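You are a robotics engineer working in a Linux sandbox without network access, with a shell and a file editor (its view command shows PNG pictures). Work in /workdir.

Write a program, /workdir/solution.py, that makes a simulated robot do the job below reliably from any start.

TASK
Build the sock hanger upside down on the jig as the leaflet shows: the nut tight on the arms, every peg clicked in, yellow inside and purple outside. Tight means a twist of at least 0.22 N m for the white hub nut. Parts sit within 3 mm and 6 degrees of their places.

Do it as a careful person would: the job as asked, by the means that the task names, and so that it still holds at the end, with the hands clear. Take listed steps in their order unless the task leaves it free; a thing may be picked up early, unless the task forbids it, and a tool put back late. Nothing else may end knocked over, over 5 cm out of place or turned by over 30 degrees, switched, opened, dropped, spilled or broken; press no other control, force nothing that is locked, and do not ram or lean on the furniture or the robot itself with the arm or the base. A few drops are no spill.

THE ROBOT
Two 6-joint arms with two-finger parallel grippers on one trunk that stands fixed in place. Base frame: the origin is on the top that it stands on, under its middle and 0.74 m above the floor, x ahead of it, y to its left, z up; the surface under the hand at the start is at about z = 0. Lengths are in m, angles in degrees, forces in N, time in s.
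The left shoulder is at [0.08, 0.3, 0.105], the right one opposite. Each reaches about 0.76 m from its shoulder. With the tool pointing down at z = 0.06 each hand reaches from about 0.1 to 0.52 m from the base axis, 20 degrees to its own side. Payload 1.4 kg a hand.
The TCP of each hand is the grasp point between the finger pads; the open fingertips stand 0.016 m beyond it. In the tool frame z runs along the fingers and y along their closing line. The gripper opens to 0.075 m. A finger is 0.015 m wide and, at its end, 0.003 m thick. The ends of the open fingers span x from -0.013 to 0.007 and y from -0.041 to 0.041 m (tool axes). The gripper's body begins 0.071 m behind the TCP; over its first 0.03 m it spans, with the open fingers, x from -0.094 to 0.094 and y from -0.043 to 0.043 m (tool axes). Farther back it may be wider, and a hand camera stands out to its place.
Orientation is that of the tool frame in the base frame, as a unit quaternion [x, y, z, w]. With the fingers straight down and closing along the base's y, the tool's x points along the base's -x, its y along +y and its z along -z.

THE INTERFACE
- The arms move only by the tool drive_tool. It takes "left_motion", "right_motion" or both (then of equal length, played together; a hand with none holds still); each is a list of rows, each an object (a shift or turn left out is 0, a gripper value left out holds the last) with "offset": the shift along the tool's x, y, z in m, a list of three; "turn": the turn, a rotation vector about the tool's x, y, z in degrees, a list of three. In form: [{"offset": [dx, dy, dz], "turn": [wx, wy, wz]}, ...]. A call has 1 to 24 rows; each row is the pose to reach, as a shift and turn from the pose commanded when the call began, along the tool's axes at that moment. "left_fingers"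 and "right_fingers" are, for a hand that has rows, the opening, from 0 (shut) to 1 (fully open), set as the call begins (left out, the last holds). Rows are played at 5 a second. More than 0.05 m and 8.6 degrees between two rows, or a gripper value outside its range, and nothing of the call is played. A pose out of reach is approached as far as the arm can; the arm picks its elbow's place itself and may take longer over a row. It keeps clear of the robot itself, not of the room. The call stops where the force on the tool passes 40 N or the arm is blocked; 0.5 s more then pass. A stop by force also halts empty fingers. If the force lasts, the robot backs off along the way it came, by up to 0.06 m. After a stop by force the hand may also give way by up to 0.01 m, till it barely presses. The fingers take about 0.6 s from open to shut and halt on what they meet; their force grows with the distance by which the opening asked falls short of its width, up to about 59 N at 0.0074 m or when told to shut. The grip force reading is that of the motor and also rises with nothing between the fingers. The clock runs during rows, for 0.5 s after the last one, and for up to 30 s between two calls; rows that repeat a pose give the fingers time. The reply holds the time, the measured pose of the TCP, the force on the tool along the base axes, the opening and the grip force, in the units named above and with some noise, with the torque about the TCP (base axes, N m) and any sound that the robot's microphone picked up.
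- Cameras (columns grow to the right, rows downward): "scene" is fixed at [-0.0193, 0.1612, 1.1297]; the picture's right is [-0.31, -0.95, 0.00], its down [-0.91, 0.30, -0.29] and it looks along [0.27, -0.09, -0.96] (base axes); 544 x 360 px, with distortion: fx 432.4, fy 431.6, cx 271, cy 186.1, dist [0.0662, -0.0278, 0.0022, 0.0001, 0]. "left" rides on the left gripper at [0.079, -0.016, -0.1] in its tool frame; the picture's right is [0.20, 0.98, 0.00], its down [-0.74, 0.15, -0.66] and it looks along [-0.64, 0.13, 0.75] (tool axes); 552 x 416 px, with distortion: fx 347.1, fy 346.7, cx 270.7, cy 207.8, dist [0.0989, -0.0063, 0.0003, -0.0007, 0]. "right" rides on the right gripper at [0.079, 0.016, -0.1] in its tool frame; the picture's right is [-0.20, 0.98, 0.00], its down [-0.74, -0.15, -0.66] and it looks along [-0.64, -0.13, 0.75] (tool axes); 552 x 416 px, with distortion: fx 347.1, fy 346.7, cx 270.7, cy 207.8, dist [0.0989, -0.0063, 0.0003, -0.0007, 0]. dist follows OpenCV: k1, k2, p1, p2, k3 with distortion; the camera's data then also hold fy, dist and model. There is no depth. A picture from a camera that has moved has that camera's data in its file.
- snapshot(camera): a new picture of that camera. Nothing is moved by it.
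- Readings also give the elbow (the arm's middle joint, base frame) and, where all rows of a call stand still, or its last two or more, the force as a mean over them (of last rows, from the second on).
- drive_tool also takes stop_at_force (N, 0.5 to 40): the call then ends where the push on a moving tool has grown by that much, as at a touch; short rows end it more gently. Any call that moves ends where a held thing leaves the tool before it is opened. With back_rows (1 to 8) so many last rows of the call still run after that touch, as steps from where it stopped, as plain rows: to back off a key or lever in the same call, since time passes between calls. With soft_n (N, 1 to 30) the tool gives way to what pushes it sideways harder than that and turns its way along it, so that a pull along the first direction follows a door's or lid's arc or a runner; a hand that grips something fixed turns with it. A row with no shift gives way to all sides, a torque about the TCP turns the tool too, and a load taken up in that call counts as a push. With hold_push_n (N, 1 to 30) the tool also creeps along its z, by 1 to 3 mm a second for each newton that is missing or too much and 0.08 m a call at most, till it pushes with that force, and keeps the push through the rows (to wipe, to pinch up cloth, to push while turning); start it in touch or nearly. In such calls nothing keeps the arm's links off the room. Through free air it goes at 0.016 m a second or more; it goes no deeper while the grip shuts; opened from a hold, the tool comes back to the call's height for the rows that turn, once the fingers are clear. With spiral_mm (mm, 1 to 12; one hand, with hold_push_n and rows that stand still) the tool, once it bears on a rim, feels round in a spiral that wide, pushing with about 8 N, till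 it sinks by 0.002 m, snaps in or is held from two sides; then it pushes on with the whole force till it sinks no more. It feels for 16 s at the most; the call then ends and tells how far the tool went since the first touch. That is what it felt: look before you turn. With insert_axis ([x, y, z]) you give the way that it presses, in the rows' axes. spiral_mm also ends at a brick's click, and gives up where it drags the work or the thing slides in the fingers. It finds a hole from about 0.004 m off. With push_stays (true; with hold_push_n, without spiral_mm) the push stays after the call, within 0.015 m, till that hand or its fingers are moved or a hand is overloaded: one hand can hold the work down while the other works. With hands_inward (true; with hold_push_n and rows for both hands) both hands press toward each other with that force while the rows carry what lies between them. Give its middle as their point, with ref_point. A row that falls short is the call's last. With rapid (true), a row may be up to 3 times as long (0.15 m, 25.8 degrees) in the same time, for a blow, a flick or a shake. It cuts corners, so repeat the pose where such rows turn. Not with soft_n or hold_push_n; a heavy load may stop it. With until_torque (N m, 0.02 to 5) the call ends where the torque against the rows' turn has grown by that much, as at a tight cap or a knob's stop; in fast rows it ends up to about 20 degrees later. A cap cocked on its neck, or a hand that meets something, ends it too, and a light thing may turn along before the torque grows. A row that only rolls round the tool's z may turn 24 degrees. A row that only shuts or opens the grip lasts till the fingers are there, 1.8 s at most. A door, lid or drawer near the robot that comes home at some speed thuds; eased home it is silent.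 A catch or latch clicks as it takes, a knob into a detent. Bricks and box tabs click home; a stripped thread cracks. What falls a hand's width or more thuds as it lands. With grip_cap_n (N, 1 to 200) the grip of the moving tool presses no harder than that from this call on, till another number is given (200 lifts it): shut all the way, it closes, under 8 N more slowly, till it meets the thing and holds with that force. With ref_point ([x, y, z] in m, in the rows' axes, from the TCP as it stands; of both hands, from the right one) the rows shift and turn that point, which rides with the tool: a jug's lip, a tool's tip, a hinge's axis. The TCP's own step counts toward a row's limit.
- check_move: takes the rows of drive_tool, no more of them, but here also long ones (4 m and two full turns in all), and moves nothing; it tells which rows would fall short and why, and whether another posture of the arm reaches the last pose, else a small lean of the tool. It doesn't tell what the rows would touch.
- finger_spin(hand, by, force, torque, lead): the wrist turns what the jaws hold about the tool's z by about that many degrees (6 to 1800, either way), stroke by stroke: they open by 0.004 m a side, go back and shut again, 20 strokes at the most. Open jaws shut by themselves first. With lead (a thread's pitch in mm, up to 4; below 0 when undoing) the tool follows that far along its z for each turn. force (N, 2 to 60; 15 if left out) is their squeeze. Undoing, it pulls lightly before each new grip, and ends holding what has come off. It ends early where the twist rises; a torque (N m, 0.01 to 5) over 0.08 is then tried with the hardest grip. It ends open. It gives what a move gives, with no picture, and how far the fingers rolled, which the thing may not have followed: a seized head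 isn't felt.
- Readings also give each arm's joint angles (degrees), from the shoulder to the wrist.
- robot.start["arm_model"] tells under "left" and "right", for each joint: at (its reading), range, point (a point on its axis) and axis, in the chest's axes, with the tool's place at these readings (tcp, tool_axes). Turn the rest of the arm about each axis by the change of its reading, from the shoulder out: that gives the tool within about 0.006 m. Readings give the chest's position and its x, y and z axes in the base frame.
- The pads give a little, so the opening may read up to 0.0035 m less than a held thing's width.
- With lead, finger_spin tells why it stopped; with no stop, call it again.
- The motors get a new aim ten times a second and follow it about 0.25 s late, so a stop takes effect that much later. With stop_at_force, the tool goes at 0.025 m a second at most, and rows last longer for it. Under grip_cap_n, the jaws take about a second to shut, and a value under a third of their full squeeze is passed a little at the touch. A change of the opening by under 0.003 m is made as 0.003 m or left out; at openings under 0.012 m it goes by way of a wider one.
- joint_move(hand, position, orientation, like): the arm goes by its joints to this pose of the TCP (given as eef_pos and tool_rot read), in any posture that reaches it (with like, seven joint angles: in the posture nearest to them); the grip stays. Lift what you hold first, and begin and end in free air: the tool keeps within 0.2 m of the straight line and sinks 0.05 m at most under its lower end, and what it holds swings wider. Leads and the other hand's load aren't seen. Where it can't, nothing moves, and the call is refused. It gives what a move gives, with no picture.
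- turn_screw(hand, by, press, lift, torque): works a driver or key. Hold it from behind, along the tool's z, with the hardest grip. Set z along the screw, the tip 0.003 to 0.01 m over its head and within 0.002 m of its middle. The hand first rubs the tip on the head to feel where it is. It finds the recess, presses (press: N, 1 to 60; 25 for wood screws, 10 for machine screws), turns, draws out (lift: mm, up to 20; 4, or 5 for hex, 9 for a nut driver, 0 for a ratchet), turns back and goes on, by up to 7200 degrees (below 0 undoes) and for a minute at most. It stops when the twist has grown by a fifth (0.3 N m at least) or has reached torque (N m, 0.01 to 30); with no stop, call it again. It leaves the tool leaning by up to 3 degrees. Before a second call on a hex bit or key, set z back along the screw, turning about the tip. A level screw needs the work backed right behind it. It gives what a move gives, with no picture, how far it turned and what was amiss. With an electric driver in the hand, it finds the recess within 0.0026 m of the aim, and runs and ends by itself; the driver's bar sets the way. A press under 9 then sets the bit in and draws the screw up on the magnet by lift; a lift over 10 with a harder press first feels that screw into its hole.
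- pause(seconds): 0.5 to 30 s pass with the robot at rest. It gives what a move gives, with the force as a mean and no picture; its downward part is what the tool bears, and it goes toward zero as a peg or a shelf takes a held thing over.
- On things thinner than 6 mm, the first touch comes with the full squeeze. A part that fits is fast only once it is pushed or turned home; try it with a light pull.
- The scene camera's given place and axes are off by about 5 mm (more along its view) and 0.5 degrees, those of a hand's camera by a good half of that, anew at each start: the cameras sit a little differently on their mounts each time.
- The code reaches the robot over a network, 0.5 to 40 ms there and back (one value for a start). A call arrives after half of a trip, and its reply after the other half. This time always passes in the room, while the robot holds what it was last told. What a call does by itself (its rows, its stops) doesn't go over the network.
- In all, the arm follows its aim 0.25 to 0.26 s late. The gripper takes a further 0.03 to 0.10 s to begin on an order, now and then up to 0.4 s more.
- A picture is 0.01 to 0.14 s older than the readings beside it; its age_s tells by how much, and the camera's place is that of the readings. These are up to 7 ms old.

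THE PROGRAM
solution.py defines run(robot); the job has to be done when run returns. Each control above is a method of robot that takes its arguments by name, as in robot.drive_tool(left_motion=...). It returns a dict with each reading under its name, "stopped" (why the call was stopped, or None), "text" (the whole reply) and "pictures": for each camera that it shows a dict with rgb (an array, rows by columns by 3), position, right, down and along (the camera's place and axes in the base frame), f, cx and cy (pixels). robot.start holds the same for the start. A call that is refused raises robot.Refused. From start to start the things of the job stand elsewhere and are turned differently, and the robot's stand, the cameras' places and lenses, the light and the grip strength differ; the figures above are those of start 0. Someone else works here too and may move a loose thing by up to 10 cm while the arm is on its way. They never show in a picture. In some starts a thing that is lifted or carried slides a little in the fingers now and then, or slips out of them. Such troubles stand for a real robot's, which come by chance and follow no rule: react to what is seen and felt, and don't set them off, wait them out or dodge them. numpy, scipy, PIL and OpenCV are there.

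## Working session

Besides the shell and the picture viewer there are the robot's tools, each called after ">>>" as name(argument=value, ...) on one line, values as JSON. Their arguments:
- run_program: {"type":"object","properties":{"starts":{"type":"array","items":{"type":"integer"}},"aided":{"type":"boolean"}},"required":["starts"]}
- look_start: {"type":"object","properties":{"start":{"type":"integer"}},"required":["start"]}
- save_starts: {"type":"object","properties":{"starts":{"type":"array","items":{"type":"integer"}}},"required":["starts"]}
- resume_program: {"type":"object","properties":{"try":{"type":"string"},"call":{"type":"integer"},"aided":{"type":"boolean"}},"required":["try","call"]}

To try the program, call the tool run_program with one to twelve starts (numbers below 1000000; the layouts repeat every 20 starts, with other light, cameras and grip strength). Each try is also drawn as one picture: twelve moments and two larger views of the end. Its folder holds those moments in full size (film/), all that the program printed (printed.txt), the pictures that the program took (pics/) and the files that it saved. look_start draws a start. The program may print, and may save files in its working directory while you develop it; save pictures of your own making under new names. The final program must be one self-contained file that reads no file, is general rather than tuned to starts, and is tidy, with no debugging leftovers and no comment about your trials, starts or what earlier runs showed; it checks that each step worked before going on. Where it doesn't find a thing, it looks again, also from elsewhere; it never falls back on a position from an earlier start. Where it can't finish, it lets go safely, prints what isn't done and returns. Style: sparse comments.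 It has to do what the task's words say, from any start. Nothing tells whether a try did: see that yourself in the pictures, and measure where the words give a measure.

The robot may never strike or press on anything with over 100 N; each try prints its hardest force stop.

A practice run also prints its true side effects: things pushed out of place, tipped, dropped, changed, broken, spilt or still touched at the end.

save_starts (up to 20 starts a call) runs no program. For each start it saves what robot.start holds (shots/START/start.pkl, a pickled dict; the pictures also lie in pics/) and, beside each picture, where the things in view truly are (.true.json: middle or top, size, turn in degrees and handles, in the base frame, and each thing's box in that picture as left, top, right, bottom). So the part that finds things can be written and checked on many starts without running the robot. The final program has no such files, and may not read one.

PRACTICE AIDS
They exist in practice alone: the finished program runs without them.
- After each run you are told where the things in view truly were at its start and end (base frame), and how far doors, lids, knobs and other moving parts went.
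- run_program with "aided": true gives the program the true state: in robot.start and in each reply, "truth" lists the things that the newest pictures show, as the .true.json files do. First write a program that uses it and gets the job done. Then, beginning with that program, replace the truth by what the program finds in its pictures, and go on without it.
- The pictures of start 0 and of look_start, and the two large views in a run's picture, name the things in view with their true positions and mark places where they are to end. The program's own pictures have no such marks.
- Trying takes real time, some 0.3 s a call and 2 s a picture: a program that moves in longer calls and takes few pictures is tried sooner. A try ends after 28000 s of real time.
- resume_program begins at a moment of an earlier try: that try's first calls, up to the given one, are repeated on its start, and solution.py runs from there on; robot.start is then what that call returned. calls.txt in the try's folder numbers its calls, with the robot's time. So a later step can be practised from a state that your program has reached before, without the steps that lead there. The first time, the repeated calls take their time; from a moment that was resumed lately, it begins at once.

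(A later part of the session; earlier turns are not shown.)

```bash
cd /workdir; cat src/world.py
```

```text
# ------------------------------------------------------- what is known where

Posture = namedtuple("Posture", "joints slack opening")

CAMERA_MOUNT = {
    "left": pose(rotation(np.radians((-34.36, -27.97, 74.7))), (0.079, -0.016, -0.1)),
    "right": pose(rotation(np.radians((-29.4, -36.2, 96.85))), (0.079, 0.016, -0.1))}
DRIFT = np.array([0.045, 0.03, 0.02, 0.035, 0.05, 0.03])
USUAL_JOINTS = np.array([0.0, 26.0, 75.0, 80.0, 90.0, 0.0])
SPOTS = np.mgrid[-0.05:0.8:0.015, -0.9:0.9:0.015, 0:1].reshape(3, -1).T
LAYERS = np.array([0.014, 0.066])
SLIP = spread(3, 0.5, 3, 2, 8, 2)


class Belief:
    """One Kalman filter over the arms' geometry and the poses of all things."""

    def __init__(self):
        self.nodes, self.cov = [], np.zeros((0, 0))

    def enrol(self, node, size):
        self.nodes.append(node)
        self.cov = np.pad(self.cov, (0, size))
        return slice(len(self.cov) - size, len(self.cov))

    def reset(self, node, cov):
        self.cov[node.slot] = self.cov[:, node.slot] = 0
        self.cov[node.slot, node.slot] = cov

    def relative(self, thing, camera):
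        """Sensitivity and covariance of a thing's pose as a camera sees it."""
        H = adjoint(inv(thing.pose)) @ (thing.jacobian() - camera.jacobian())
        return H, H @ self.cov @ H.T + thing.kind.noise

    def update(self, H, cov, fit):
        gain = np.linalg.solve(cov, H @ self.cov).T
        self.cov -= gain @ (cov - fit.cov) @ gain.T
        self.cov = (self.cov + self.cov.T) / 2
        change = gain @ fit.step
        for node in self.nodes:
            if node.known:
                node.correct(change[node.slot])


class Node:
    """An uncertain pose that rides on its parent's."""

    def __init__(self, belief, size=6):
        self.belief, self.slot = belief, belief.enrol(self, size)
        self.parent = self.local = None

    @property
    def known(self):
        return self.local is not None

    @property
    def pose(self):
        return self.parent.pose @ self.local if self.parent else self.local

    def put(self, T, cov, axes=None, parent=None):
        self.parent, self.local = parent, inv(parent.pose) @ T if parent else T
        self.belief.reset(self, 0)
        self.loosen(cov, axes)

    def hand_to(self, parent):
        """Let it ride on another parent from where it is."""
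        T, cov = self.pose, self.belief.cov
        H = adjoint(inv(T)) @ (self.jacobian() - parent.jacobian())
        cov[self.slot] = H @ cov
        cov[:, self.slot] = cov @ H.T
        self.parent, self.local = parent, inv(parent.pose) @ T

    def loosen(self, cov, axes=None):
        A = np.eye(6) if axes is None else adjoint(inv(self.pose) @ axes)
        self.belief.cov[self.slot, self.slot] += A @ cov @ A.T

    def jacobian(self):
        J = self.parent.jacobian() if self.parent else np.zeros((6, len(self.belief.cov)))
        J[:, self.slot] = self.own_jacobian()
        return J

    def own_jacobian(self):
        return adjoint(self.pose)

    def correct(self, change):
        self.local = nudged(self.local, change)


class Thing(Node):
    def __init__(self, belief, kind, colour):
        super().__init__(belief)
        self.kind, self.colour = kind, colour
        self.edge_colour = colour if kind.marks is kind.shape else None
        self.seen_in, self.share, self.clearest, self.mounted = None, 0.0, 0.0, False
        self.last_place = None

    def __str__(self):
        return f"{self.colour} peg" if self.kind is PEG else self.kind.name

    @property
    def centre(self):
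        return apply(self.pose, self.kind.shape.centre)

    @property
    def top(self):
        return np.append(self.centre[:2], apply(self.pose, self.kind.shape.corners)[:, 2].max())

    @property
    def loose(self):
        return self.known and not self.mounted and not isinstance(self.parent, Linkage)

    def lay(self, T, shift, turn):
        """Take it to rest at T, give or take a shift (mm) and a turn on its support."""
        self.put(T, self.kind.play)
        self.loosen(spread(shift, shift, 0.1, 0.05, 0.05, turn), pose(None, self.centre))

    def relabel(self, twin):
        A, cov = adjoint(inv(twin)), self.belief.cov
        self.local = self.local @ twin
        cov[self.slot] = A @ cov[self.slot]
        cov[:, self.slot] = cov[:, self.slot] @ A.T

    def unsettle(self, shift):
        if isinstance(self.parent, Thing):
            return self.parent.unsettle(shift / 2)
        turn = math.degrees(shift / 1000 / self.kind.shape.radius)
        free = 1.0 if self.parent or self.kind is HUB else 0.1
        self.loosen(spread(shift, shift, free * shift, free * turn, free * turn, turn),
                    pose(None, self.centre))

    def forget(self):
        self.parent = self.local = self.seen_in = None
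        self.mounted, self.clearest = False, 0.0


class Linkage(Node):
    """An arm's true tool pose: each joint has an offset, a sag, a backlash and a drift."""

    def __init__(self, belief, side):
        super().__init__(belief, 24)
        self.side, self.foot = side, np.array([0.06, 0.3 * SIDE[side], 0.0])
        self.parent, self.camera = Node(belief), Node(belief)
        self.parent.local = spun(flat(0.002, 0, 0, 0), (0, 1, 0), -0.9, self.foot + 0.064 * UP)
        self.camera.parent, self.camera.local = self, CAMERA_MOUNT[side]
        tool, points, axes = chain(side, USUAL_JOINTS)
        self.recentring = -twists(points - tool[:3, 3], axes)[:3] * (0, 0, 0, 1, 0.8, 0.8)
        self.errors = np.zeros((4, 6))
        self.errors[0, 1:3], self.errors[2, 0] = 0.25, 0.09
        self.errors[1] = 0, 0.05, 0, 0.5, 1.27, 0
        self.parts = [Thing(belief, kind, "black") for kind in (*FINGERS, RAIL)]
        self.posture = None
        self.doubt()

    def doubt(self, share=1.0):
        """Give up all, or a share, of the trust in what has been learned about the arm."""
        if share == 1:
            for node in (self, self.parent, self.camera):
                self.belief.reset(node, 0)
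        offset, sag = (0.6, 0.5, 0.5, 2, 1.6, 2.7), (0, 0.02, 0.02, 0.12, 0.2, 0.2)
        deviations = share * np.r_[offset, sag, 0.04, [0.02] * 5, DRIFT]
        self.belief.cov[self.slot, self.slot] += np.diag(deviations ** 2)
        self.parent.loosen(share ** 2 * spread(4, 3, 2, 0.2, 0.4, 0), pose(None, self.foot))
        self.camera.loosen(share ** 2 * spread(2.7, 2.7, 4, 0.2, 0.2, 0.2))

    def read(self, reply):
        q = np.delete(reply[f"{self.side}_joint angles"], 2)
        tool, points, axes = chain(self.side, q)
        J = twists(points - tool[:3, 3], axes)[:3] * 1000
        miss = (reply[f"{self.side}_eef_pos"] - tool[:3, 3]) * 1000
        q = q + J.T @ np.linalg.solve(J @ J.T + 4 * np.eye(3), miss)
        slack = self.slack_at(q) if self.posture else np.zeros(6)
        self.take(Posture(q, slack, reply[f"{self.side}_gripper_width"]))

    def slack_at(self, q):
        return np.clip(self.posture.slack - (q - self.posture.joints) / 0.17, -1, 1)

    def drift_kept(self, q):
        return np.exp(-abs(q - self.posture.joints) / 3)

    def bias_at(self, q):
        causes = np.ones(6), gravity_torques(self.side, q), self.slack_at(q), self.drift_kept(q)
        return (self.errors * causes).sum(0)

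    def take(self, posture):
        if self.posture:
            kept = self.drift_kept(posture.joints)
            drift = np.arange(self.slot.stop - 6, self.slot.stop)
            self.errors[3] *= kept
            self.belief.cov[drift] *= kept[:, None]
            self.belief.cov[:, drift] *= kept
            self.belief.cov[drift, drift] += (1 - kept ** 2) * DRIFT ** 2
        self.posture = posture
        self.causes = np.array([np.ones(6), gravity_torques(self.side, posture.joints),
                                posture.slack, np.ones(6)])
        for part, s in zip(self.parts, (0.5, -0.5, 0)):
            part.parent, part.local = self, pose(None, (0, s * posture.opening, 0))
        self.correct(np.zeros(24))

    def correct(self, change):
        self.errors += change.reshape(4, 6)
        self.bias = (self.errors * self.causes).sum(0)
        tool, *self.joint_axes = chain(self.side, self.posture.joints + self.bias)
        self.local = shifted(tool, self.recentring @ self.errors[0])

    def links(self, q):
        """The tool's pose, and the centres of spheres that cover the arm."""
        tool, (_, shoulder, elbow, nod, wrist, _), axes = chain(self.side, q + self.bias)
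        crook = elbow + 0.06 * about(axes[2], -76.2) @ unit(nod - elbow)
        centres = [*np.linspace(shoulder, elbow, 6), *np.linspace(crook, nod, 4),
                   wrist - 0.062 * axes[4]]
        return self.base @ tool, apply(self.base, centres)

    @property
    def base(self):
        return self.parent.pose @ pose(None, self.recentring @ self.errors[0])

    def own_jacobian(self):
        J = np.tile(twists(*self.joint_axes), 4) * self.causes.ravel()
        J[:3, :6] += self.recentring
        return adjoint(self.parent.pose) @ J


def screened(eye, pts, things):
    blocked = np.zeros(len(pts), bool)
    for thing in things:
        back = inv(thing.pose)
        blocked |= thing.kind.shape.blocks(apply(back, eye), apply(back, pts))
    return blocked


def replayed(views):
    """Each view in turn, with its arm's model set back to the posture it had then."""
    for view in views:
        now = view.hand.posture
        view.hand.take(view.posture)
        yield view
        view.hand.take(now)


class World:
    """Finds the things in the hand cameras' pictures and keeps track of them."""

    def __init__(self, belief):
        self.belief, self.rng = belief, np.random.default_rng(0)
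        self.jig, self.block = Thing(belief, JIG, "slot"), Thing(belief, BLOCK, "slot")
        self.tray, self.leaflet = Thing(belief, TRAY, "pegs"), Thing(belief, LEAFLET, "white")
        self.hub, self.nut = Thing(belief, HUB, "white"), Thing(belief, NUT, "white")
        self.arms = [Thing(belief, ARM, "teal") for _ in range(6)]
        self.pegs = [Thing(belief, PEG, colour) for colour in PEG_HOLES for _ in range(6)]
        self.parts = [self.hub, self.nut, *self.arms, *self.pegs]
        self.things = [self.jig, *self.arms, self.block, self.hub, self.nut, *self.pegs,
                       self.tray, self.leaflet]
        self.former_places = []
        self.traces = {t.colour: np.zeros((2, len(LAYERS), len(SPOTS))) for t in self.things}

    def present(self):
        return [thing for thing in self.things if thing.known]

    def axes(self):
        """The jig's place, with x across the slot and away from the robot."""
        axes = self.jig.pose @ flat(0, 0, 0, 90)
        return axes @ flat(0, 0, 0, 0 if axes[:2, 0] @ (axes[:2, 3] + (0.3, 0)) > 0 else 180)

    def support(self, pts):
        """Height of the top under each point."""
        height = np.zeros(np.shape(pts)[:-1])
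        for stand in (self.jig, self.block, self.tray):
            top = stand.kind.shape.high
            if stand.known:
                over = (abs(apply(inv(stand.pose), pts)) < top)[..., :2].all(-1)
                height = np.maximum(height, top[2] * over)
        return height[()]

    def sunk(self, part):
        """How far a part has to be lifted to come free of what it stands in."""
        upright = part.kind in (HUB, PEG) and part.pose[2, 2] > 0.9
        return -part.kind.shape.low[2] if upright else 0.0

    def free_holes(self):
        pegs = [apply(inv(self.tray.pose), peg.centre) for peg in self.pegs if peg.known]
        return [hole for hole in TRAY_HOLES
                if np.linalg.norm(1000 * np.array(pegs) - hole - 15 * UP, axis=1).min() > 35]

    def hidden(self, view, skip, pts):
        others = [other for other in view.hand.parts + self.present() if other is not skip]
        return screened(view.camera[:3, 3], pts, others)

    def edges(self, view, thing, T):
        """The thing's edge samples that the view would show if it were at T."""
        shape, eye = thing.kind.shape, apply(inv(T), view.camera[:3, 3])
        index, contour, lands = shape.outline(eye)
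        points, tangents = shape.points[index], shape.tangents[index]
        uv, ahead = view.project(apply(T, [points, points + tangents]))
        length = np.linalg.norm(ahead - uv, axis=1) * (points[:, 2] > thing.kind.fitted_above)
        use = np.flatnonzero(shape.rank[index] < length / (3 if thing.edge_colour else 5))
        use = use[~shape.blocks(eye, points[use])]
        total = max(len(use), 1)
        use = use[view.lookup(view.inside, uv[use])]
        use = use[~self.hidden(view, thing, apply(T, points[use]))]
        return Edges(points[use], tangents[use], lands[use], contour[use], shape.rim[index[use]],
                     len(use) / total)

    def refine(self, view, thing, prior, cov, start, reach):
        for width in ([reach, 3] if reach > 5 else [reach]):
            edges = self.edges(view, thing, start)
            if len(edges.points) < 20:
                return None, edges.share
            fit = view.fit(edges, thing.edge_colour, prior, cov, start, width)
            start = fit.pose
        return fit, edges.share

    def patch(self, view, thing, centre, reach, mask=None):
        mask = view.colours[thing.colour] if mask is None else mask
        return Patch(view, mask, centre, thing.kind.marks.radius, reach,
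                     functools.partial(self.hidden, view, thing))

    def track(self, view, thing, least_share=0.25):
        """Update a thing from a view: True if it is there, False if not, None if unclear."""
        T, kind = thing.pose, thing.kind
        probes = kind.shape.probes[::7]
        uv = view.project(apply(T, probes))
        shown = view.lookup(view.inside, uv)
        far = np.linalg.norm(thing.centre - view.camera[:3, 3]) > 0.3 + 5 * kind.shape.radius
        if far or shown.mean() < 0.6 * least_share:
            return None
        H, cov = self.belief.relative(thing, view.hand.camera)
        moves = [view.project(apply(nudged(T, d), probes[shown])) - uv[shown]
                 for d in np.linalg.cholesky(cov).T]
        doubt = min(2.5 * math.sqrt(np.square(moves).sum((0, 2)).mean()) + 1.5, 60)
        start, reach = T, doubt
        if kind is TRAY and doubt > 6 or (
                kind is PEG and doubt > 0.018 * view.pixels_per_metre(thing.centre)
                and isinstance(thing.parent, Thing)):
            return None
        if doubt > 9 and kind not in (*FINGERS, LEAFLET):
            patch = self.patch(view, thing, apply(T, kind.marks.centre), doubt)
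            _, moved, share, cover = patch.match(kind.marks, T)
            if share > 0.6 and cover > 0.6:
                start, reach = moved, 6 + doubt / 5
            elif doubt > 18:
                return False if share > 0.8 and thing.edge_colour else None
        fit, share = self.refine(view, thing, T, cov, start, reach)
        if fit is None or share < least_share:
            return None
        surprise = fit.step @ np.linalg.solve(cov, fit.step)
< truncated lines 348-357 >

    def identify(self, view, thing):
        """Switch to a look-alike pose of the thing where that explains more of the view."""
        cov = self.belief.relative(thing, view.hand.camera)[1]
        twins, merits = [np.eye(4), *thing.kind.twins], []
        stands = [s for s in (self.jig, self.block) if s.known and thing.kind is HUB
                  and thing.pose[2, 2] > 0.9 and gap(s.pose, thing.pose)[0] < 0.1]
        for twin in twins:
            T, A = thing.pose @ twin, adjoint(inv(twin))
            fit, _ = self.refine(view, thing, T, A @ cov @ A.T, T, 4)
            merit = fit.count * (fit.score - 0.45 + 0.015 * (T[2, 2] > 0.9)) if fit else 0.0
            merits.append(merit + sum(50 * abs(s.pose[:3, 0] @ T[:3, 0]) for s in stands))
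        merits[0] += 0.5
        thing.relabel(twins[np.argmax(merits)])

    def observe(self, view):
        for thing in self.present() * 2:
            if thing.seen_in is not view and self.track(view, thing):
                clear = thing.share ** 2 * view.pixels_per_metre(thing.centre)
                if thing.kind.twins and not thing.parent and clear > 1.1 * thing.clearest:
                    thing.clearest = clear
                    self.identify(view, thing)

    def cover(self, view, thing):
        """Share of a thing's expected silhouette that has its colour, if that can be seen."""
        uv = np.argwhere(view.silhouette([thing], 0))[::7, ::-1]
        if len(uv) < 25 or np.linalg.norm(thing.centre - view.camera[:3, 3]) > 0.4:
            return None
        depth = apply(inv(view.camera), thing.centre)[2] + 0.5 * thing.kind.shape.radius
        rays = np.column_stack([(uv - view.middle) / view.focal, np.ones(len(uv))])
        pts, floor = apply(view.camera, rays * depth), self.support(thing.centre) + 0.003
        pts = np.where(pts[:, 2:] < floor, view.ground(uv, floor), pts)
        shown = view.lookup(view.inside, uv) & ~self.hidden(view, thing, pts)
        shown &= view.lookup(view.colours["black"], uv) < 0.5
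        if depth < 0.05 or shown.mean() < 0.7 or not view.lookup(view.inside, uv).all():
            return None
        return view.lookup(view.colours[thing.colour], uv[shown]).mean()

    def check_slip(self, view, part):
        """Start afresh on a held part's pose where another one explains the view better."""
        T, tool = part.pose, view.hand.pose
        cov, A = self.belief.relative(part, view.hand.camera)[1], adjoint(inv(T) @ tool)
        stay, _ = self.refine(view, part, T, cov, T, 3)
        slid, _ = self.refine(view, part, T, cov + A @ SLIP @ A.T, T, 25)
        if stay and slid and slid.score > stay.score + 0.05:
            note("slip", stay.score, slid.score, slid.step * 1000)  # DEV
            part.put(slid.pose, SLIP / 4, tool, view.hand)

    def update(self, view):
        """Take in a new view: measure what is known, drop what has gone, find what is missing."""
        for part in self.parts:
            if part.parent is view.hand:
                self.check_slip(view, part)
        self.observe(view)
        for part in self.parts:
            if part.known and part.seen_in is not view and part.loose:
                cover = self.cover(view, part)
                if cover is not None and cover < 0.25:
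                    note("gone", part, cover)  # DEV
                    self.lose(part)
        self.discover(view, [*self.parts, self.block])
        if self.hub.loose and self.sunk(self.hub) and not self.block.known:
            self.locate_block([view])

    def discover(self, view, things):
        """Try the missing ones of these things on the blobs that nothing known explains."""
        for colour in dict.fromkeys(thing.colour for thing in things if not thing.known):
            alike = [t for t in self.present() if t.edge_colour == colour]
            coloured = view.colours[colour] * view.inside
            mask = coloured * ~view.silhouette(alike, 3)
            solid = cv2.morphologyEx(np.uint8(mask > 0.5), cv2.MORPH_OPEN, np.ones((3, 3)))
            count, labels = cv2.connectedComponents(cv2.dilate(solid, np.ones((5, 5))))
            areas = np.bincount(labels[solid > 0], minlength=count)
            hints = np.zeros(mask.shape)
            for label in [k for k in np.argsort(-areas)[:12] if areas[k] > 30]:
                blob = (labels == label) * mask
                missing = {t.kind: t for t in things if t.colour == colour and not t.known}
                guesses = [(*match, thing) for thing in missing.values()
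                           for match in self._guess(view, thing, blob, coloured - mask)]
                if missing and not self._explain(view, guesses, blob.sum()):
                    hints[labels == label] = view.on_wood(labels == label) if guesses else -1
            spots = self.spots().reshape(-1, 3)
            uv = view.project(spots)
            shown = view.lookup(view.inside & ~view.gripper, uv)
            shown[shown] = ~self.hidden(view, None, spots[shown])
            weight = shown * (0.06 / np.square(spots - view.camera[:3, 3]).sum(1)).clip(0, 1)
            self.traces[colour] += np.reshape([weight * view.lookup(hints, uv), weight],
                                              self.traces[colour].shape)

    def spots(self):
        return SPOTS + UP * (self.support(SPOTS) + LAYERS[:, None])[..., None]

    def lose(self, part):
        part.last_place = part.centre
        part.forget()
        self.traces[part.colour] *= np.linalg.norm((SPOTS - part.last_place)[:, :2], axis=1) > 0.3

    def likely_spot(self, part, tried):
        """Where to look for a part: at unexplained colour, else where nobody has looked yet."""
        origin = self.jig.centre if part.last_place is None else part.last_place
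        reach = 0.35 if part.last_place is None else 0.1
        prior = 0.12 / (1 + np.square((SPOTS - origin)[:, :2] / reach).sum(1))
        layers = 2 if part is self.hub else 1
        hits, looks = self.traces[part.colour][:, :layers]
        chance, spots = (hits + prior) / (looks + 0.4), self.spots()[:layers]
        chance[1:] -= 0.3 + 10 * self.support(SPOTS)
        for spot in tried:
            chance *= 1 - 0.6 * np.exp(-np.square((spots - spot) / 0.06).sum(2))
        chance *= ramp(STAND.distance(spots[0]), 0.005, 0.03) * ramp(SPOTS[:, 0], -0.1, 0.1)
        chance *= np.hypot(SPOTS[:, 0] - 0.06, abs(SPOTS[:, 1]) - 0.3) < 0.78
        chance *= abs(apply(inv(self.axes()), SPOTS)[:, 0] + 0.05) < 0.41
        if self.leaflet.known:
            x, y, _ = apply(inv(self.leaflet.pose), SPOTS).T
            chance *= (x < -0.01) | (abs(y) > 0.23)
        return spots.reshape(-1, 3)[chance.argmax()]

    def _explain(self, view, guesses, area):
        guesses = [g for g in guesses if g[0] > 0.25 * area and g[2] > 0.75 and g[3] > 0.7]
        guesses.sort(key=lambda guess: -guess[0])
        best = None
        for gain, T, _, _, thing in guesses[:6 + len(guesses) // 10]:
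            thing.lay(T, 5, 5)
            cov = self.belief.relative(thing, view.hand.camera)[1]
            fit, _ = self.refine(view, thing, T, cov, T, 8 if thing.edge_colour else 20)
            thing.forget()
            merit = fit.score / thing.kind.score + gain / area if fit else 0
            if fit and (best is None or merit > best[0]):
                best = merit, thing, T, fit.pose
        if best is None:
            return False
        _, thing, T, fitted = best
        centre, goal = (apply(U, thing.kind.marks.centre) for U in (T, fitted))
        axis = 2 if math.hypot(*T[:2, 2]) > 0.5 else 0
        T = spun(T, UP, heading(fitted[:3, axis]) - heading(T[:3, axis]), centre)
        if thing.kind is HUB:
            T = T @ flat(0, 0, 0, heading(T[:3, :3].T @ fitted[:3, 0]))
        thing.lay(shifted(T, view.ground(view.project(goal), centre[2]) - centre), 2, 2)
        self.identify(view, thing)
        thing.lay(thing.pose, 30, 6)
        least_share = 0.3 if thing is self.jig else 0.55
        if not self._crowded(view, thing) and self.track(view, thing, least_share):
            note("found", view, thing)  # DEV
            return True
        thing.forget()
        return False

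    def _crowded(self, view, thing):
        reach = 0.04 if thing.kind is ARM else 0.008
        return any(other is not thing and other.kind is thing.kind and other.seen_in is not view
                   and np.linalg.norm(other.centre - thing.centre) < reach
                   for other in self.present())

    def _guess(self, view, thing, blob, claimed):
        uv, area = np.argwhere(blob > 0.5).mean(0)[::-1], blob.sum()
        kind, floor = thing.kind, 0.0
        if thing in self.parts:
            floor = next(top for top in (JIG_TOP / 1000, TRAY_TOP / 1000, 0.0)
                         if not top or self.support(view.ground(uv, top + 0.01)) == top)
        patches = {}
        for rest in kind.rests:
            standing = kind is HUB and rest[2, 2] > 0.9
            rest = shifted(rest, UP * (max(floor, BLOCK_TOP / 1000) if standing else floor))
            height = round(apply(rest, kind.marks.centre)[2], 3)
            spot = view.ground(uv, height)
            size = area / (kind.marks.radius * view.pixels_per_metre(spot)) ** 2
            if not (0.02 < size < 4 and np.linalg.norm(spot - view.hand.foot) < 0.85):
                continue
            if height not in patches:
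                reach = 0.45 * kind.marks.radius * view.pixels_per_metre(spot)
                patches[height] = self.patch(view, thing, spot, reach, blob + claimed / 2)
            round_one = kind is NUT and abs(rest[2, 2]) > 0.9
            step = 360 if round_one else 15 if thing.colour == "white" else 6
            for yaw in range(0, kind.period, step):
                yield patches[height].match(kind.marks, flat(*spot[:2], 0, yaw) @ rest)

    def locate_tray(self, views):
        """Search for the tray's pattern of pegs, and tell the colour in each hole."""
        cell = 0.005
        grid = np.moveaxis(np.mgrid[-0.1:0.8:cell, -0.8:0.8:cell, 0.045:0.061:0.015], 0, -1)
        yellow = purple = looks = 0.0
        for view in replayed(views):
            uv = view.project(grid)
            weight = view.lookup(view.inside & ~view.gripper, uv)
            weight = weight / np.square(grid - view.camera[:3, 3]).sum(-1)
            yellow += (view.lookup(view.colours["yellow"], uv) * weight).sum(-1)
            purple += (view.lookup(view.colours["purple"], uv) * weight).sum(-1)
            looks += weight.sum(-1)
        shade = cv2.GaussianBlur((yellow - purple) / (looks + 10), (0, 0), 1)
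        best = (0.15, None, None)
        for yaw in range(0, 180, 2):
            holes = np.round(apply(flat(0, 0, 0, yaw), TRAY_HOLES)[:, :2] / 1000 / cell).astype(int)
            score = np.mean([np.roll(abs(shade), -hole, (0, 1)) for hole in holes], axis=0)
            at = np.unravel_index(score.argmax(), score.shape)
            if score[at] > best[0]:
                best = score[at], flat(*grid[at][0, :2], 0, yaw), (holes + at) % shade.shape
        note("tray", best[0])  # DEV
        if best[1] is not None:
            self.tray.lay(best[1], 5, 2)
            for peg, k in zip(self.pegs, np.argsort(-shade[tuple(best[2].T)])):
                self.stand_in_tray(peg, k)

    def stand_in_tray(self, peg, k):
        hole = self.tray.pose @ pose(None, np.divide(TRAY_HOLES[k], 1000))
        peg.put(hole, spread(0.3, 0.3, 0.1, 0.7, 0.7, 3), parent=self.tray)

    def locate_leaflet(self, views):
        """Search behind the jig for the sheet, which is cooler in tone than all around it."""
        def border(x0, x1, y0, y1, out):
            loop = oblong(x0 - out, x1 + out, y0 - out, y1 + out, 0)
            return np.concatenate(np.linspace(loop, np.roll(loop, -1, 0), 7)[1:-1])

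        pairs = [np.concatenate([border(*LEAFLET_SHEET, out), border(*LEAFLET_SQUARE, -out)])
                 for out in (-6, 9)]
        axes = self.axes()
        poses = np.array([axes @ flat(x, y, 0, yaw) for x in np.arange(0.13, 0.31, 0.008)
                          for y in np.arange(-0.24, 0.245, 0.01) for yaw in range(-15, 16, 3)])
        pts = apply(LEAFLET_FACE, pairs) / 1000
        pts = np.einsum("nij,abj->anbi", poses[:, :3, :3], pts) + poses[:, None, :3, 3]
        score = np.zeros(len(poses))
        for view in replayed(views):
            if view.lookup(view.inside, view.project(pts[0, ::50])).mean() > 0.2:
                uv = view.project(pts)
                usable = view.inside & ~view.gripper & ~view.silhouette([self.jig], 2)
                paper, beside = view.lookup(view.warmth, uv)
                contrast = np.clip(beside - paper, -0.15, 0.15) * (paper < 0.1)
                score += (contrast * view.lookup(usable, uv).all(0)).sum(1)
        note("leaflet", score.max(), np.percentile(score, 99))  # DEV
        if score.max() > 2:
            self.leaflet.lay(poses[score.argmax()], 5, 1.5)

    def locate_block(self, views):
        """Search for the block under a standing hub, which hides its slot."""
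        best = (BLOCK.score, None)
        for view in replayed(views):
            if not self.track(view, self.hub, 0.7):
                continue
            for yaw, (x, y) in itertools.product((0, 60, 120), [(0, 0)] + [
                    (x, y) for x in np.linspace(-0.045, 0.045, 7) for y in (-0.037, 0.037)]):
                T = flat(*self.hub.pose[:2, 3], 0, heading(self.hub.pose[:3, 0]) + yaw)
                T = T @ flat(x, y, 0, 0)
                fit, share = self.refine(view, self.block, T, spread(6, 6, 0.5, 0.2, 0.2, 4), T, 12)
                if fit and share > 0.3 and fit.score > best[0]:
                    best = fit.score, flat(*fit.pose[:2, 3], 0, heading(fit.pose[:3, 0]))
        if best[1] is not None:
            self.block.lay(best[1], 2, 2)
            self.hub.clearest = 0.0

    def digest(self, views, wanted):
        """Calibrate the arms afresh from a set of views, and map the table."""
        for hand in {view.hand for view in views}:
            hand.doubt()
        for thing in self.present():
            if thing in wanted:
                thing.forget()
                self.traces[thing.colour] *= 0
            elif not thing.parent:
                thing.lay(thing.pose, 4, 1.5)
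        for view in replayed(views):
            if view.posture.opening > 0.03:
                for finger in view.hand.parts[:2]:
                    self.track(view, finger)
            self.observe(view)
            self.discover(view, wanted)

    def survey(self, views):
        self.digest(views, [*self.arms, self.jig, self.block])
        self.locate_tray(views)
        if self.jig.known:
            self.locate_leaflet(views)
        self.digest(views, [*self.arms, self.hub, self.nut])
        if self.hub.known and self.hub.pose[2, 2] > 0.9 and not self.block.known:
            self.locate_block(views)
        self.digest(views, [])
```

```bash
cd /workdir; sed -n 340,360p src/world.py; cat src/motion.py
```

```text
            if share > 0.6 and cover > 0.6:
                start, reach = moved, 6 + doubt / 5
            elif doubt > 18:
                return False if share > 0.8 and thing.edge_colour else None
        fit, share = self.refine(view, thing, T, cov, start, reach)
        if fit is None or share < least_share:
            return None
        surprise = fit.step @ np.linalg.solve(cov, fit.step)
        note("fit", view, thing, fit, share, doubt, surprise)  # DEV
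        if fit.score < kind.score * (0.75 + 0.25 * ramp(doubt, 3, 10)):
            return False if share > 0.7 else None
        if surprise > 30:
            thing.unsettle(1.0)
            view.hand.doubt(0.03)
            return None
        self.belief.update(H, cov, fit)
        thing.seen_in, thing.share = view, share
        return True

    def identify(self, view, thing):
        """Switch to a look-alike pose of the thing where that explains more of the view."""


# ------------------------------------------------------------------ motion

STAND = Shape([lathe([(58, 0), (58, 50), (45, 130)], n=10), box(-120, 30, -30, 30, 0, 700),
               *(lathe([(42, 0), (42, 75)], 60, y, 10) for y in (-300, 300)),
               *(box(20, 90, y - 100, y + 100, 0, 3) for y in (-300, 300))], step=3)
WALL = Shape([box(0, 900, -1500, 1500, 0, 1500)], step=500)
LEVERS = np.radians([0.5, 0.45, 0.4, 0.28, 0.2, 0.14])
PARKED = np.array([-50.0, -15.0, 100.0, 70.0, 90.0, 0.0])
FRICTION_LAG = np.array([0.15, 0.15, 0.22, 0.16, 0.16, 0.22])
SHAKE = np.outer(np.linspace(0.6, 0, 10) * (-1) ** np.arange(10), (1, 1, -1, 1, -1, 1))
COMPLIANCE = np.array([0.74, 0.77, 0.74, 6.2, 7.0, 6.0])  # degrees per N m


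class Setback(Exception):
    """A step did not work out."""


class Stale(Setback):
    """A plan no longer fits what is seen."""


@functools.lru_cache(maxsize=None)
def hand_shape(side, opening_mm):
    y = -16 * SIDE[side]
    fingers = [(solid + (0, opening_mm / 2, 0)) * (1, s, 1)
               for solid in FINGER_SOLIDS for s in (1, -1)]
    return Shape([*fingers, box(-99, 8, -47, 47, -103, -59), box(62, 99, y - 19, y + 19, -123, -84),
                  lathe([(35, -205), (35, -103)], x=-44, n=8),
                  box(-10, 62, y - 14, y + 14, -126, -97)], step=1.0)


class Room:
    """All that one arm has to keep clear of, as it is known just now."""

    def __init__(self, hand, skip=()):
        self.hand, world, other = hand, hand.world, hand.other
        items = [(thing.kind.shape, thing.pose, 0.005 * (thing is world.leaflet))
                 for thing in world.present() if thing not in (*skip, hand.load)]
        parked, self.other_links = other.links(PARKED)
        items += [(STAND, np.eye(4), 0.0), (other.shape(), parked, 0.04)]
        if world.leaflet.known:
            axes = world.axes()
            back = apply(inv(axes) @ world.leaflet.pose, LEAFLET.shape.corners)[:, 0].max()
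            items.append((WALL, axes @ flat(back, 0, 0, 0), 0.0))
        self.items = [(shape, inv(T), apply(T, shape.probes), extra) for shape, T, extra in items]
        self.centres = np.array([apply(T, shape.centre) for shape, T, _ in items])
        self.radii = np.array([shape.radius + extra for shape, _, extra in items])

    def clearance(self, shape, T, cap=0.02):
        back, probes = inv(T), apply(T, shape.probes)
        least = min(cap, probes[:, 2].min())
        bounds = shape.distance(apply(back, self.centres)) - self.radii
        for k in np.flatnonzero(bounds < cap):
            obstacle, into, points, extra = self.items[k]
            least = min(least, obstacle.clearance(apply(into, probes), cap + extra) - extra,
                        shape.clearance(apply(back, points), cap + extra) - extra)
        return least

    def link_clearance(self, links, tool, shape):
        apart = np.linalg.norm(links[:, None] - self.other_links, axis=2) - LINK_RADII
        least = min((apart.min(1) - LINK_RADII).min() - 0.02,
                    (shape.distance(apply(inv(tool), self.other_links)) - LINK_RADII).min() - 0.01,
                    (np.linalg.norm(apply(inv(tool), links[:4, None]) - shape.probes, axis=2).min(1)
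                     - LINK_RADII[:4]).min())
        moving, radii = links[2:], LINK_RADII[2:]
        bounds = np.linalg.norm(moving[:, None] - self.centres, axis=2) - self.radii
        for k in np.flatnonzero(bounds.min(0) < 0.07):
            obstacle, into, _, extra = self.items[k]
            least = min(least, (obstacle.distance(apply(into, moving)) - radii).min() - extra)
        return least

    def pose_clearance(self, T, opening=None, loaded=True):
        q, room = self.hand.solve(T)
        return self.arm_clearance(q, opening, loaded, T) if room > 1 else -1.0

    def arm_clearance(self, q, opening=None, loaded=True, T=None):
        shape, load = self.hand.shape(opening), self.hand.load
        tool, links = self.hand.links(q)
        tool = tool if T is None else T
        least = self.clearance(shape, tool)
        if load and loaded:
            least = min(least, self.clearance(load.kind.shape, tool @ load.local))
        return least if least < -0.005 else min(least, self.link_clearance(links, tool, shape))

    def route(self, start, goal, opening=None):
        """Waypoints in joint space, from a roadmap whose edges are checked as they are needed."""
        ends = np.array([start, goal])
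        tight = np.array([self.arm_clearance(q, opening) for q in ends]) - 0.001

        def free(q):
            away = np.linalg.norm((q - ends) * LEVERS, axis=1)
            needed = min(0.012, (tight + 0.2 * (away - 0.03).clip(0)).min())
            return self.arm_clearance(q, opening) >= needed

        def passable(a, b):
            count = math.ceil(np.linalg.norm((b - a) * LEVERS) / 0.012) + 1
            order = np.argsort(np.arange(1, count + 1) * 0.618034 % 1) + 0.5
            return all(free(a + (b - a) * k / count) for k in order)

        if passable(start, goal):
            return [goal]
        nodes = np.array([*ends, *(q for end in ends for q in self._detours(end) if free(q))])
        lengths = np.linalg.norm((nodes[:, None] - nodes) * LEVERS, axis=2) + 0.05
        checked = set()
        for _ in range(600):
            cost, before = dijkstra(lengths, indices=1, return_predecessors=True)
            if np.isinf(cost[0]):
                break
            path = [0]
            while path[-1] != 1:
                path.append(before[path[-1]])
            for a, b in zip(path, path[1:]):
                if (a, b) not in checked and not passable(nodes[a], nodes[b]):
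                    lengths[a, b] = lengths[b, a] = 0
                    break
                checked.add((a, b))
            else:
                return list(nodes[path[1:]])
        raise Setback("no clear way")

    def _detours(self, q):
        hand, rng = self.hand, self.hand.world.rng
        tool = hand.links(q)[0]
        out = direction(-SIDE[hand.side] * q[0])
        poses = [shifted(tool, d * way) for d in (0.02, 0.05, 0.1) for way in (UP, -tool[:3, 2])]
        poses += [shifted(tool, 0.045 * direction(yaw) + z * UP)
                  for yaw in range(0, 360, 60) for z in (0.01, 0.1)]
        for _ in range(60):
            size = rng.uniform(0.2, 1)
            leant = spun(tool, np.cross(out, UP), size * rng.uniform(-10, 45), tool[:3, 3])
            poses.append(shifted(leant, size * (0.17 * UP + rng.normal(0, 0.04, 3))))
        joints, room = hand.solve(np.array(poses))
        tucked = [(q[0], *arm, 90, roll) for arm in ((-10, 100, 65), (5, 80, 60), (0, 75, 40))
                  for roll in (q[5], 0)]
        return [*joints[room > 2][:36], *np.array(tucked)]


class Hand(Linkage):
    """Drives one arm to true poses."""

    def __init__(self, robot, world, side):
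        super().__init__(world.belief, side)
        self.robot, self.world, self.other, self.load = robot, world, None, None
        self.reply, self.command, self.exact = robot.start, None, True
        self.read(robot.start)
        self.command = self.posture.joints

    def shape(self, opening=None):
        opening = self.posture.opening if opening is None else opening
        return hand_shape(self.side, math.ceil(opening * 500) * 2)

    def solve(self, T):
        return inverse(self.side, inv(self.base) @ T, self.bias)

    def joints_for(self, T):
        q, room = self.solve(T)
        if room < 0:
            raise Setback("out of reach")
        return q + self.bias - self.bias_at(q)

    def call(self, control, **arguments):
        try:
            self.reply = getattr(self.robot, control)(**arguments)
        except self.robot.Refused as refusal:
            raise Setback(str(refusal)) from refusal
        self.read(self.reply)
        return self.reply

    def play(self, path, opening=None, **options):
        """Play joint positions as rows."""
        if opening is not None:
            options[f"{self.side}_fingers"] = float(np.clip(opening / 0.075, 0, 1))
        for first in range(0, len(path), 24):
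            back = inv(forward(self.side, self.command))
            moves = [back @ forward(self.side, q) for q in path[first:first + 24]]
            options[f"{self.side}_motion"] = [
                {"offset": move[:3, 3].tolist(), "turn": np.degrees(rotvec(move[:3, :3])).tolist()}
                for move in moves]
            reply = self.call("drive_tool", **options)
            self.command = path[first:first + 24][-1]
            trouble = reply["stopped"] or next((key for key in reply if "reach" in key), None)
            note("play", self, trouble)  # DEV
            if trouble:
                self.command, self.exact = self.posture.joints, False
            if self.load and self.posture.opening < 0.002:
                trouble = f"the {self.load} slipped out"
                self.world.lose(self.load)
                self.load = None
            if trouble:
                raise Setback(trouble)

    def rows(self, start, goal):
        for count in itertools.count(1):
            path = np.linspace(start, goal, count + 1)
            poses = [forward(self.side, q) for q in path]
            if (np.array(list(map(gap, poses, poses[1:]))) < (0.035, 7.5)).all():
                return list(path[1:])

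    def resync(self):
        """Make the commanded pose known again after the robot has set it by itself."""
        T = forward(self.side, self.command)
        with contextlib.suppress(Setback):
            self.call("joint_move", hand=self.side, position=T[:3, 3].tolist(),
                      orientation=Rotation.from_matrix(T[:3, :3]).as_quat().tolist(),
                      like=list(self.reply[f"{self.side}_joint angles"]))
            self.exact = True

    def travel(self, goal, opening=None):
        """Go to a pose or to joint angles by a way that touches nothing."""
        if goal is not PARKED:
            self.other.park()
        goal = self.joints_for(goal) if np.ndim(goal) == 2 else np.array(goal, float)
        widest = max(opening or 0, self.posture.opening)
        path = [self.command]
        for q in Room(self).route(self.posture.joints, goal, widest):
            path += [*self.rows(path[-1], q), q]
        self.play(path[1:], opening)
        if not self.exact:
            self.resync()

    def park(self):
        if abs(self.posture.joints - PARKED).max() > 3:
            self.travel(PARKED)

    def slide(self, T, pace=0.01, opening=None, **options):
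        """Go straight to a nearby pose, leading each joint by the lag that friction causes."""
        distance, turn = gap(self.pose, T)
        count = math.ceil(max(distance / pace, turn / 5, 0.1))
        self.trace([between(self.pose, T, (k + 1) / count) for k in range(count)],
                   opening, **options)

    def trace(self, poses, opening=None, **options):
        last, path = self.posture.joints, [self.command]
        lead = np.clip((self.command - last) / FRICTION_LAG, -1, 1)
        for q in map(self.joints_for, poses):
            lead, last = np.clip(lead + (q - last) / 0.05, -1, 1), q
            path += self.rows(path[-1], q + lead * FRICTION_LAG)
        self.play(path[1:] + path[-1:], opening, **options)

    def strain(self, q, point, force, torque=(0, 0, 0)):
        """How far the command has to lie beyond q for the soft joints to push at a point."""
        _, points, axes = chain(self.side, q + self.bias)
        J = twists(apply(self.base, points) - point, axes @ self.base[:3, :3].T)
        return COMPLIANCE * np.degrees(J.T @ np.r_[force, torque])

    def push(self, poses, point, forces, shake=0.0, **options):
        """Go through the poses, or stay at one, pressing straight down with each force in turn."""
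        path = [self.command]
        for k, T in enumerate(np.broadcast_to(poses, (len(forces), 4, 4))):
            q = self.joints_for(T) + shake * SHAKE[min(k, len(SHAKE) - 1)]
            path += self.rows(path[-1], q + self.strain(q, point, -forces[k] * UP))
        self.play(path[1:], **options)

    def settle(self, T, tolerance=0.0006):
        """Shake the joints about a pose, ever less, so that friction leaves them in the middle."""
        for attempt in range(4):
            q = self.joints_for(T)
            self.play(self.rows(self.command, q) + list(q + SHAKE * (1 + attempt / 3)))
            note("settle", (T - self.pose)[:3, 3] * 1000)  # DEV
            if np.linalg.norm((T - self.pose)[:3, 3] * (1, 1, 0.3)) < tolerance:
                break

    def sees(self, T, pts):
        """Which points the camera would have in view, past the hand and its load, from T."""
        pts, eye = apply(inv(T), pts), self.camera.local[:3, 3]
        x, y, z = apply(inv(self.camera.local), pts).T
        shown = (abs(x) < 0.7 * z) & (abs(y) < 0.53 * z)
        for thing in filter(None, (*self.parts, self.load)):
            back = inv(thing.local)
            shown &= ~thing.kind.shape.blocks(apply(back, eye), apply(back, pts))
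        return shown

    def set_fingers(self, opening, rows=2, **options):
        self.play([self.command] * rows, opening, **options)
        return self.posture.opening

    def picture(self):
        return View(self.robot.snapshot(camera=self.side)["pictures"][self.side], self)
```

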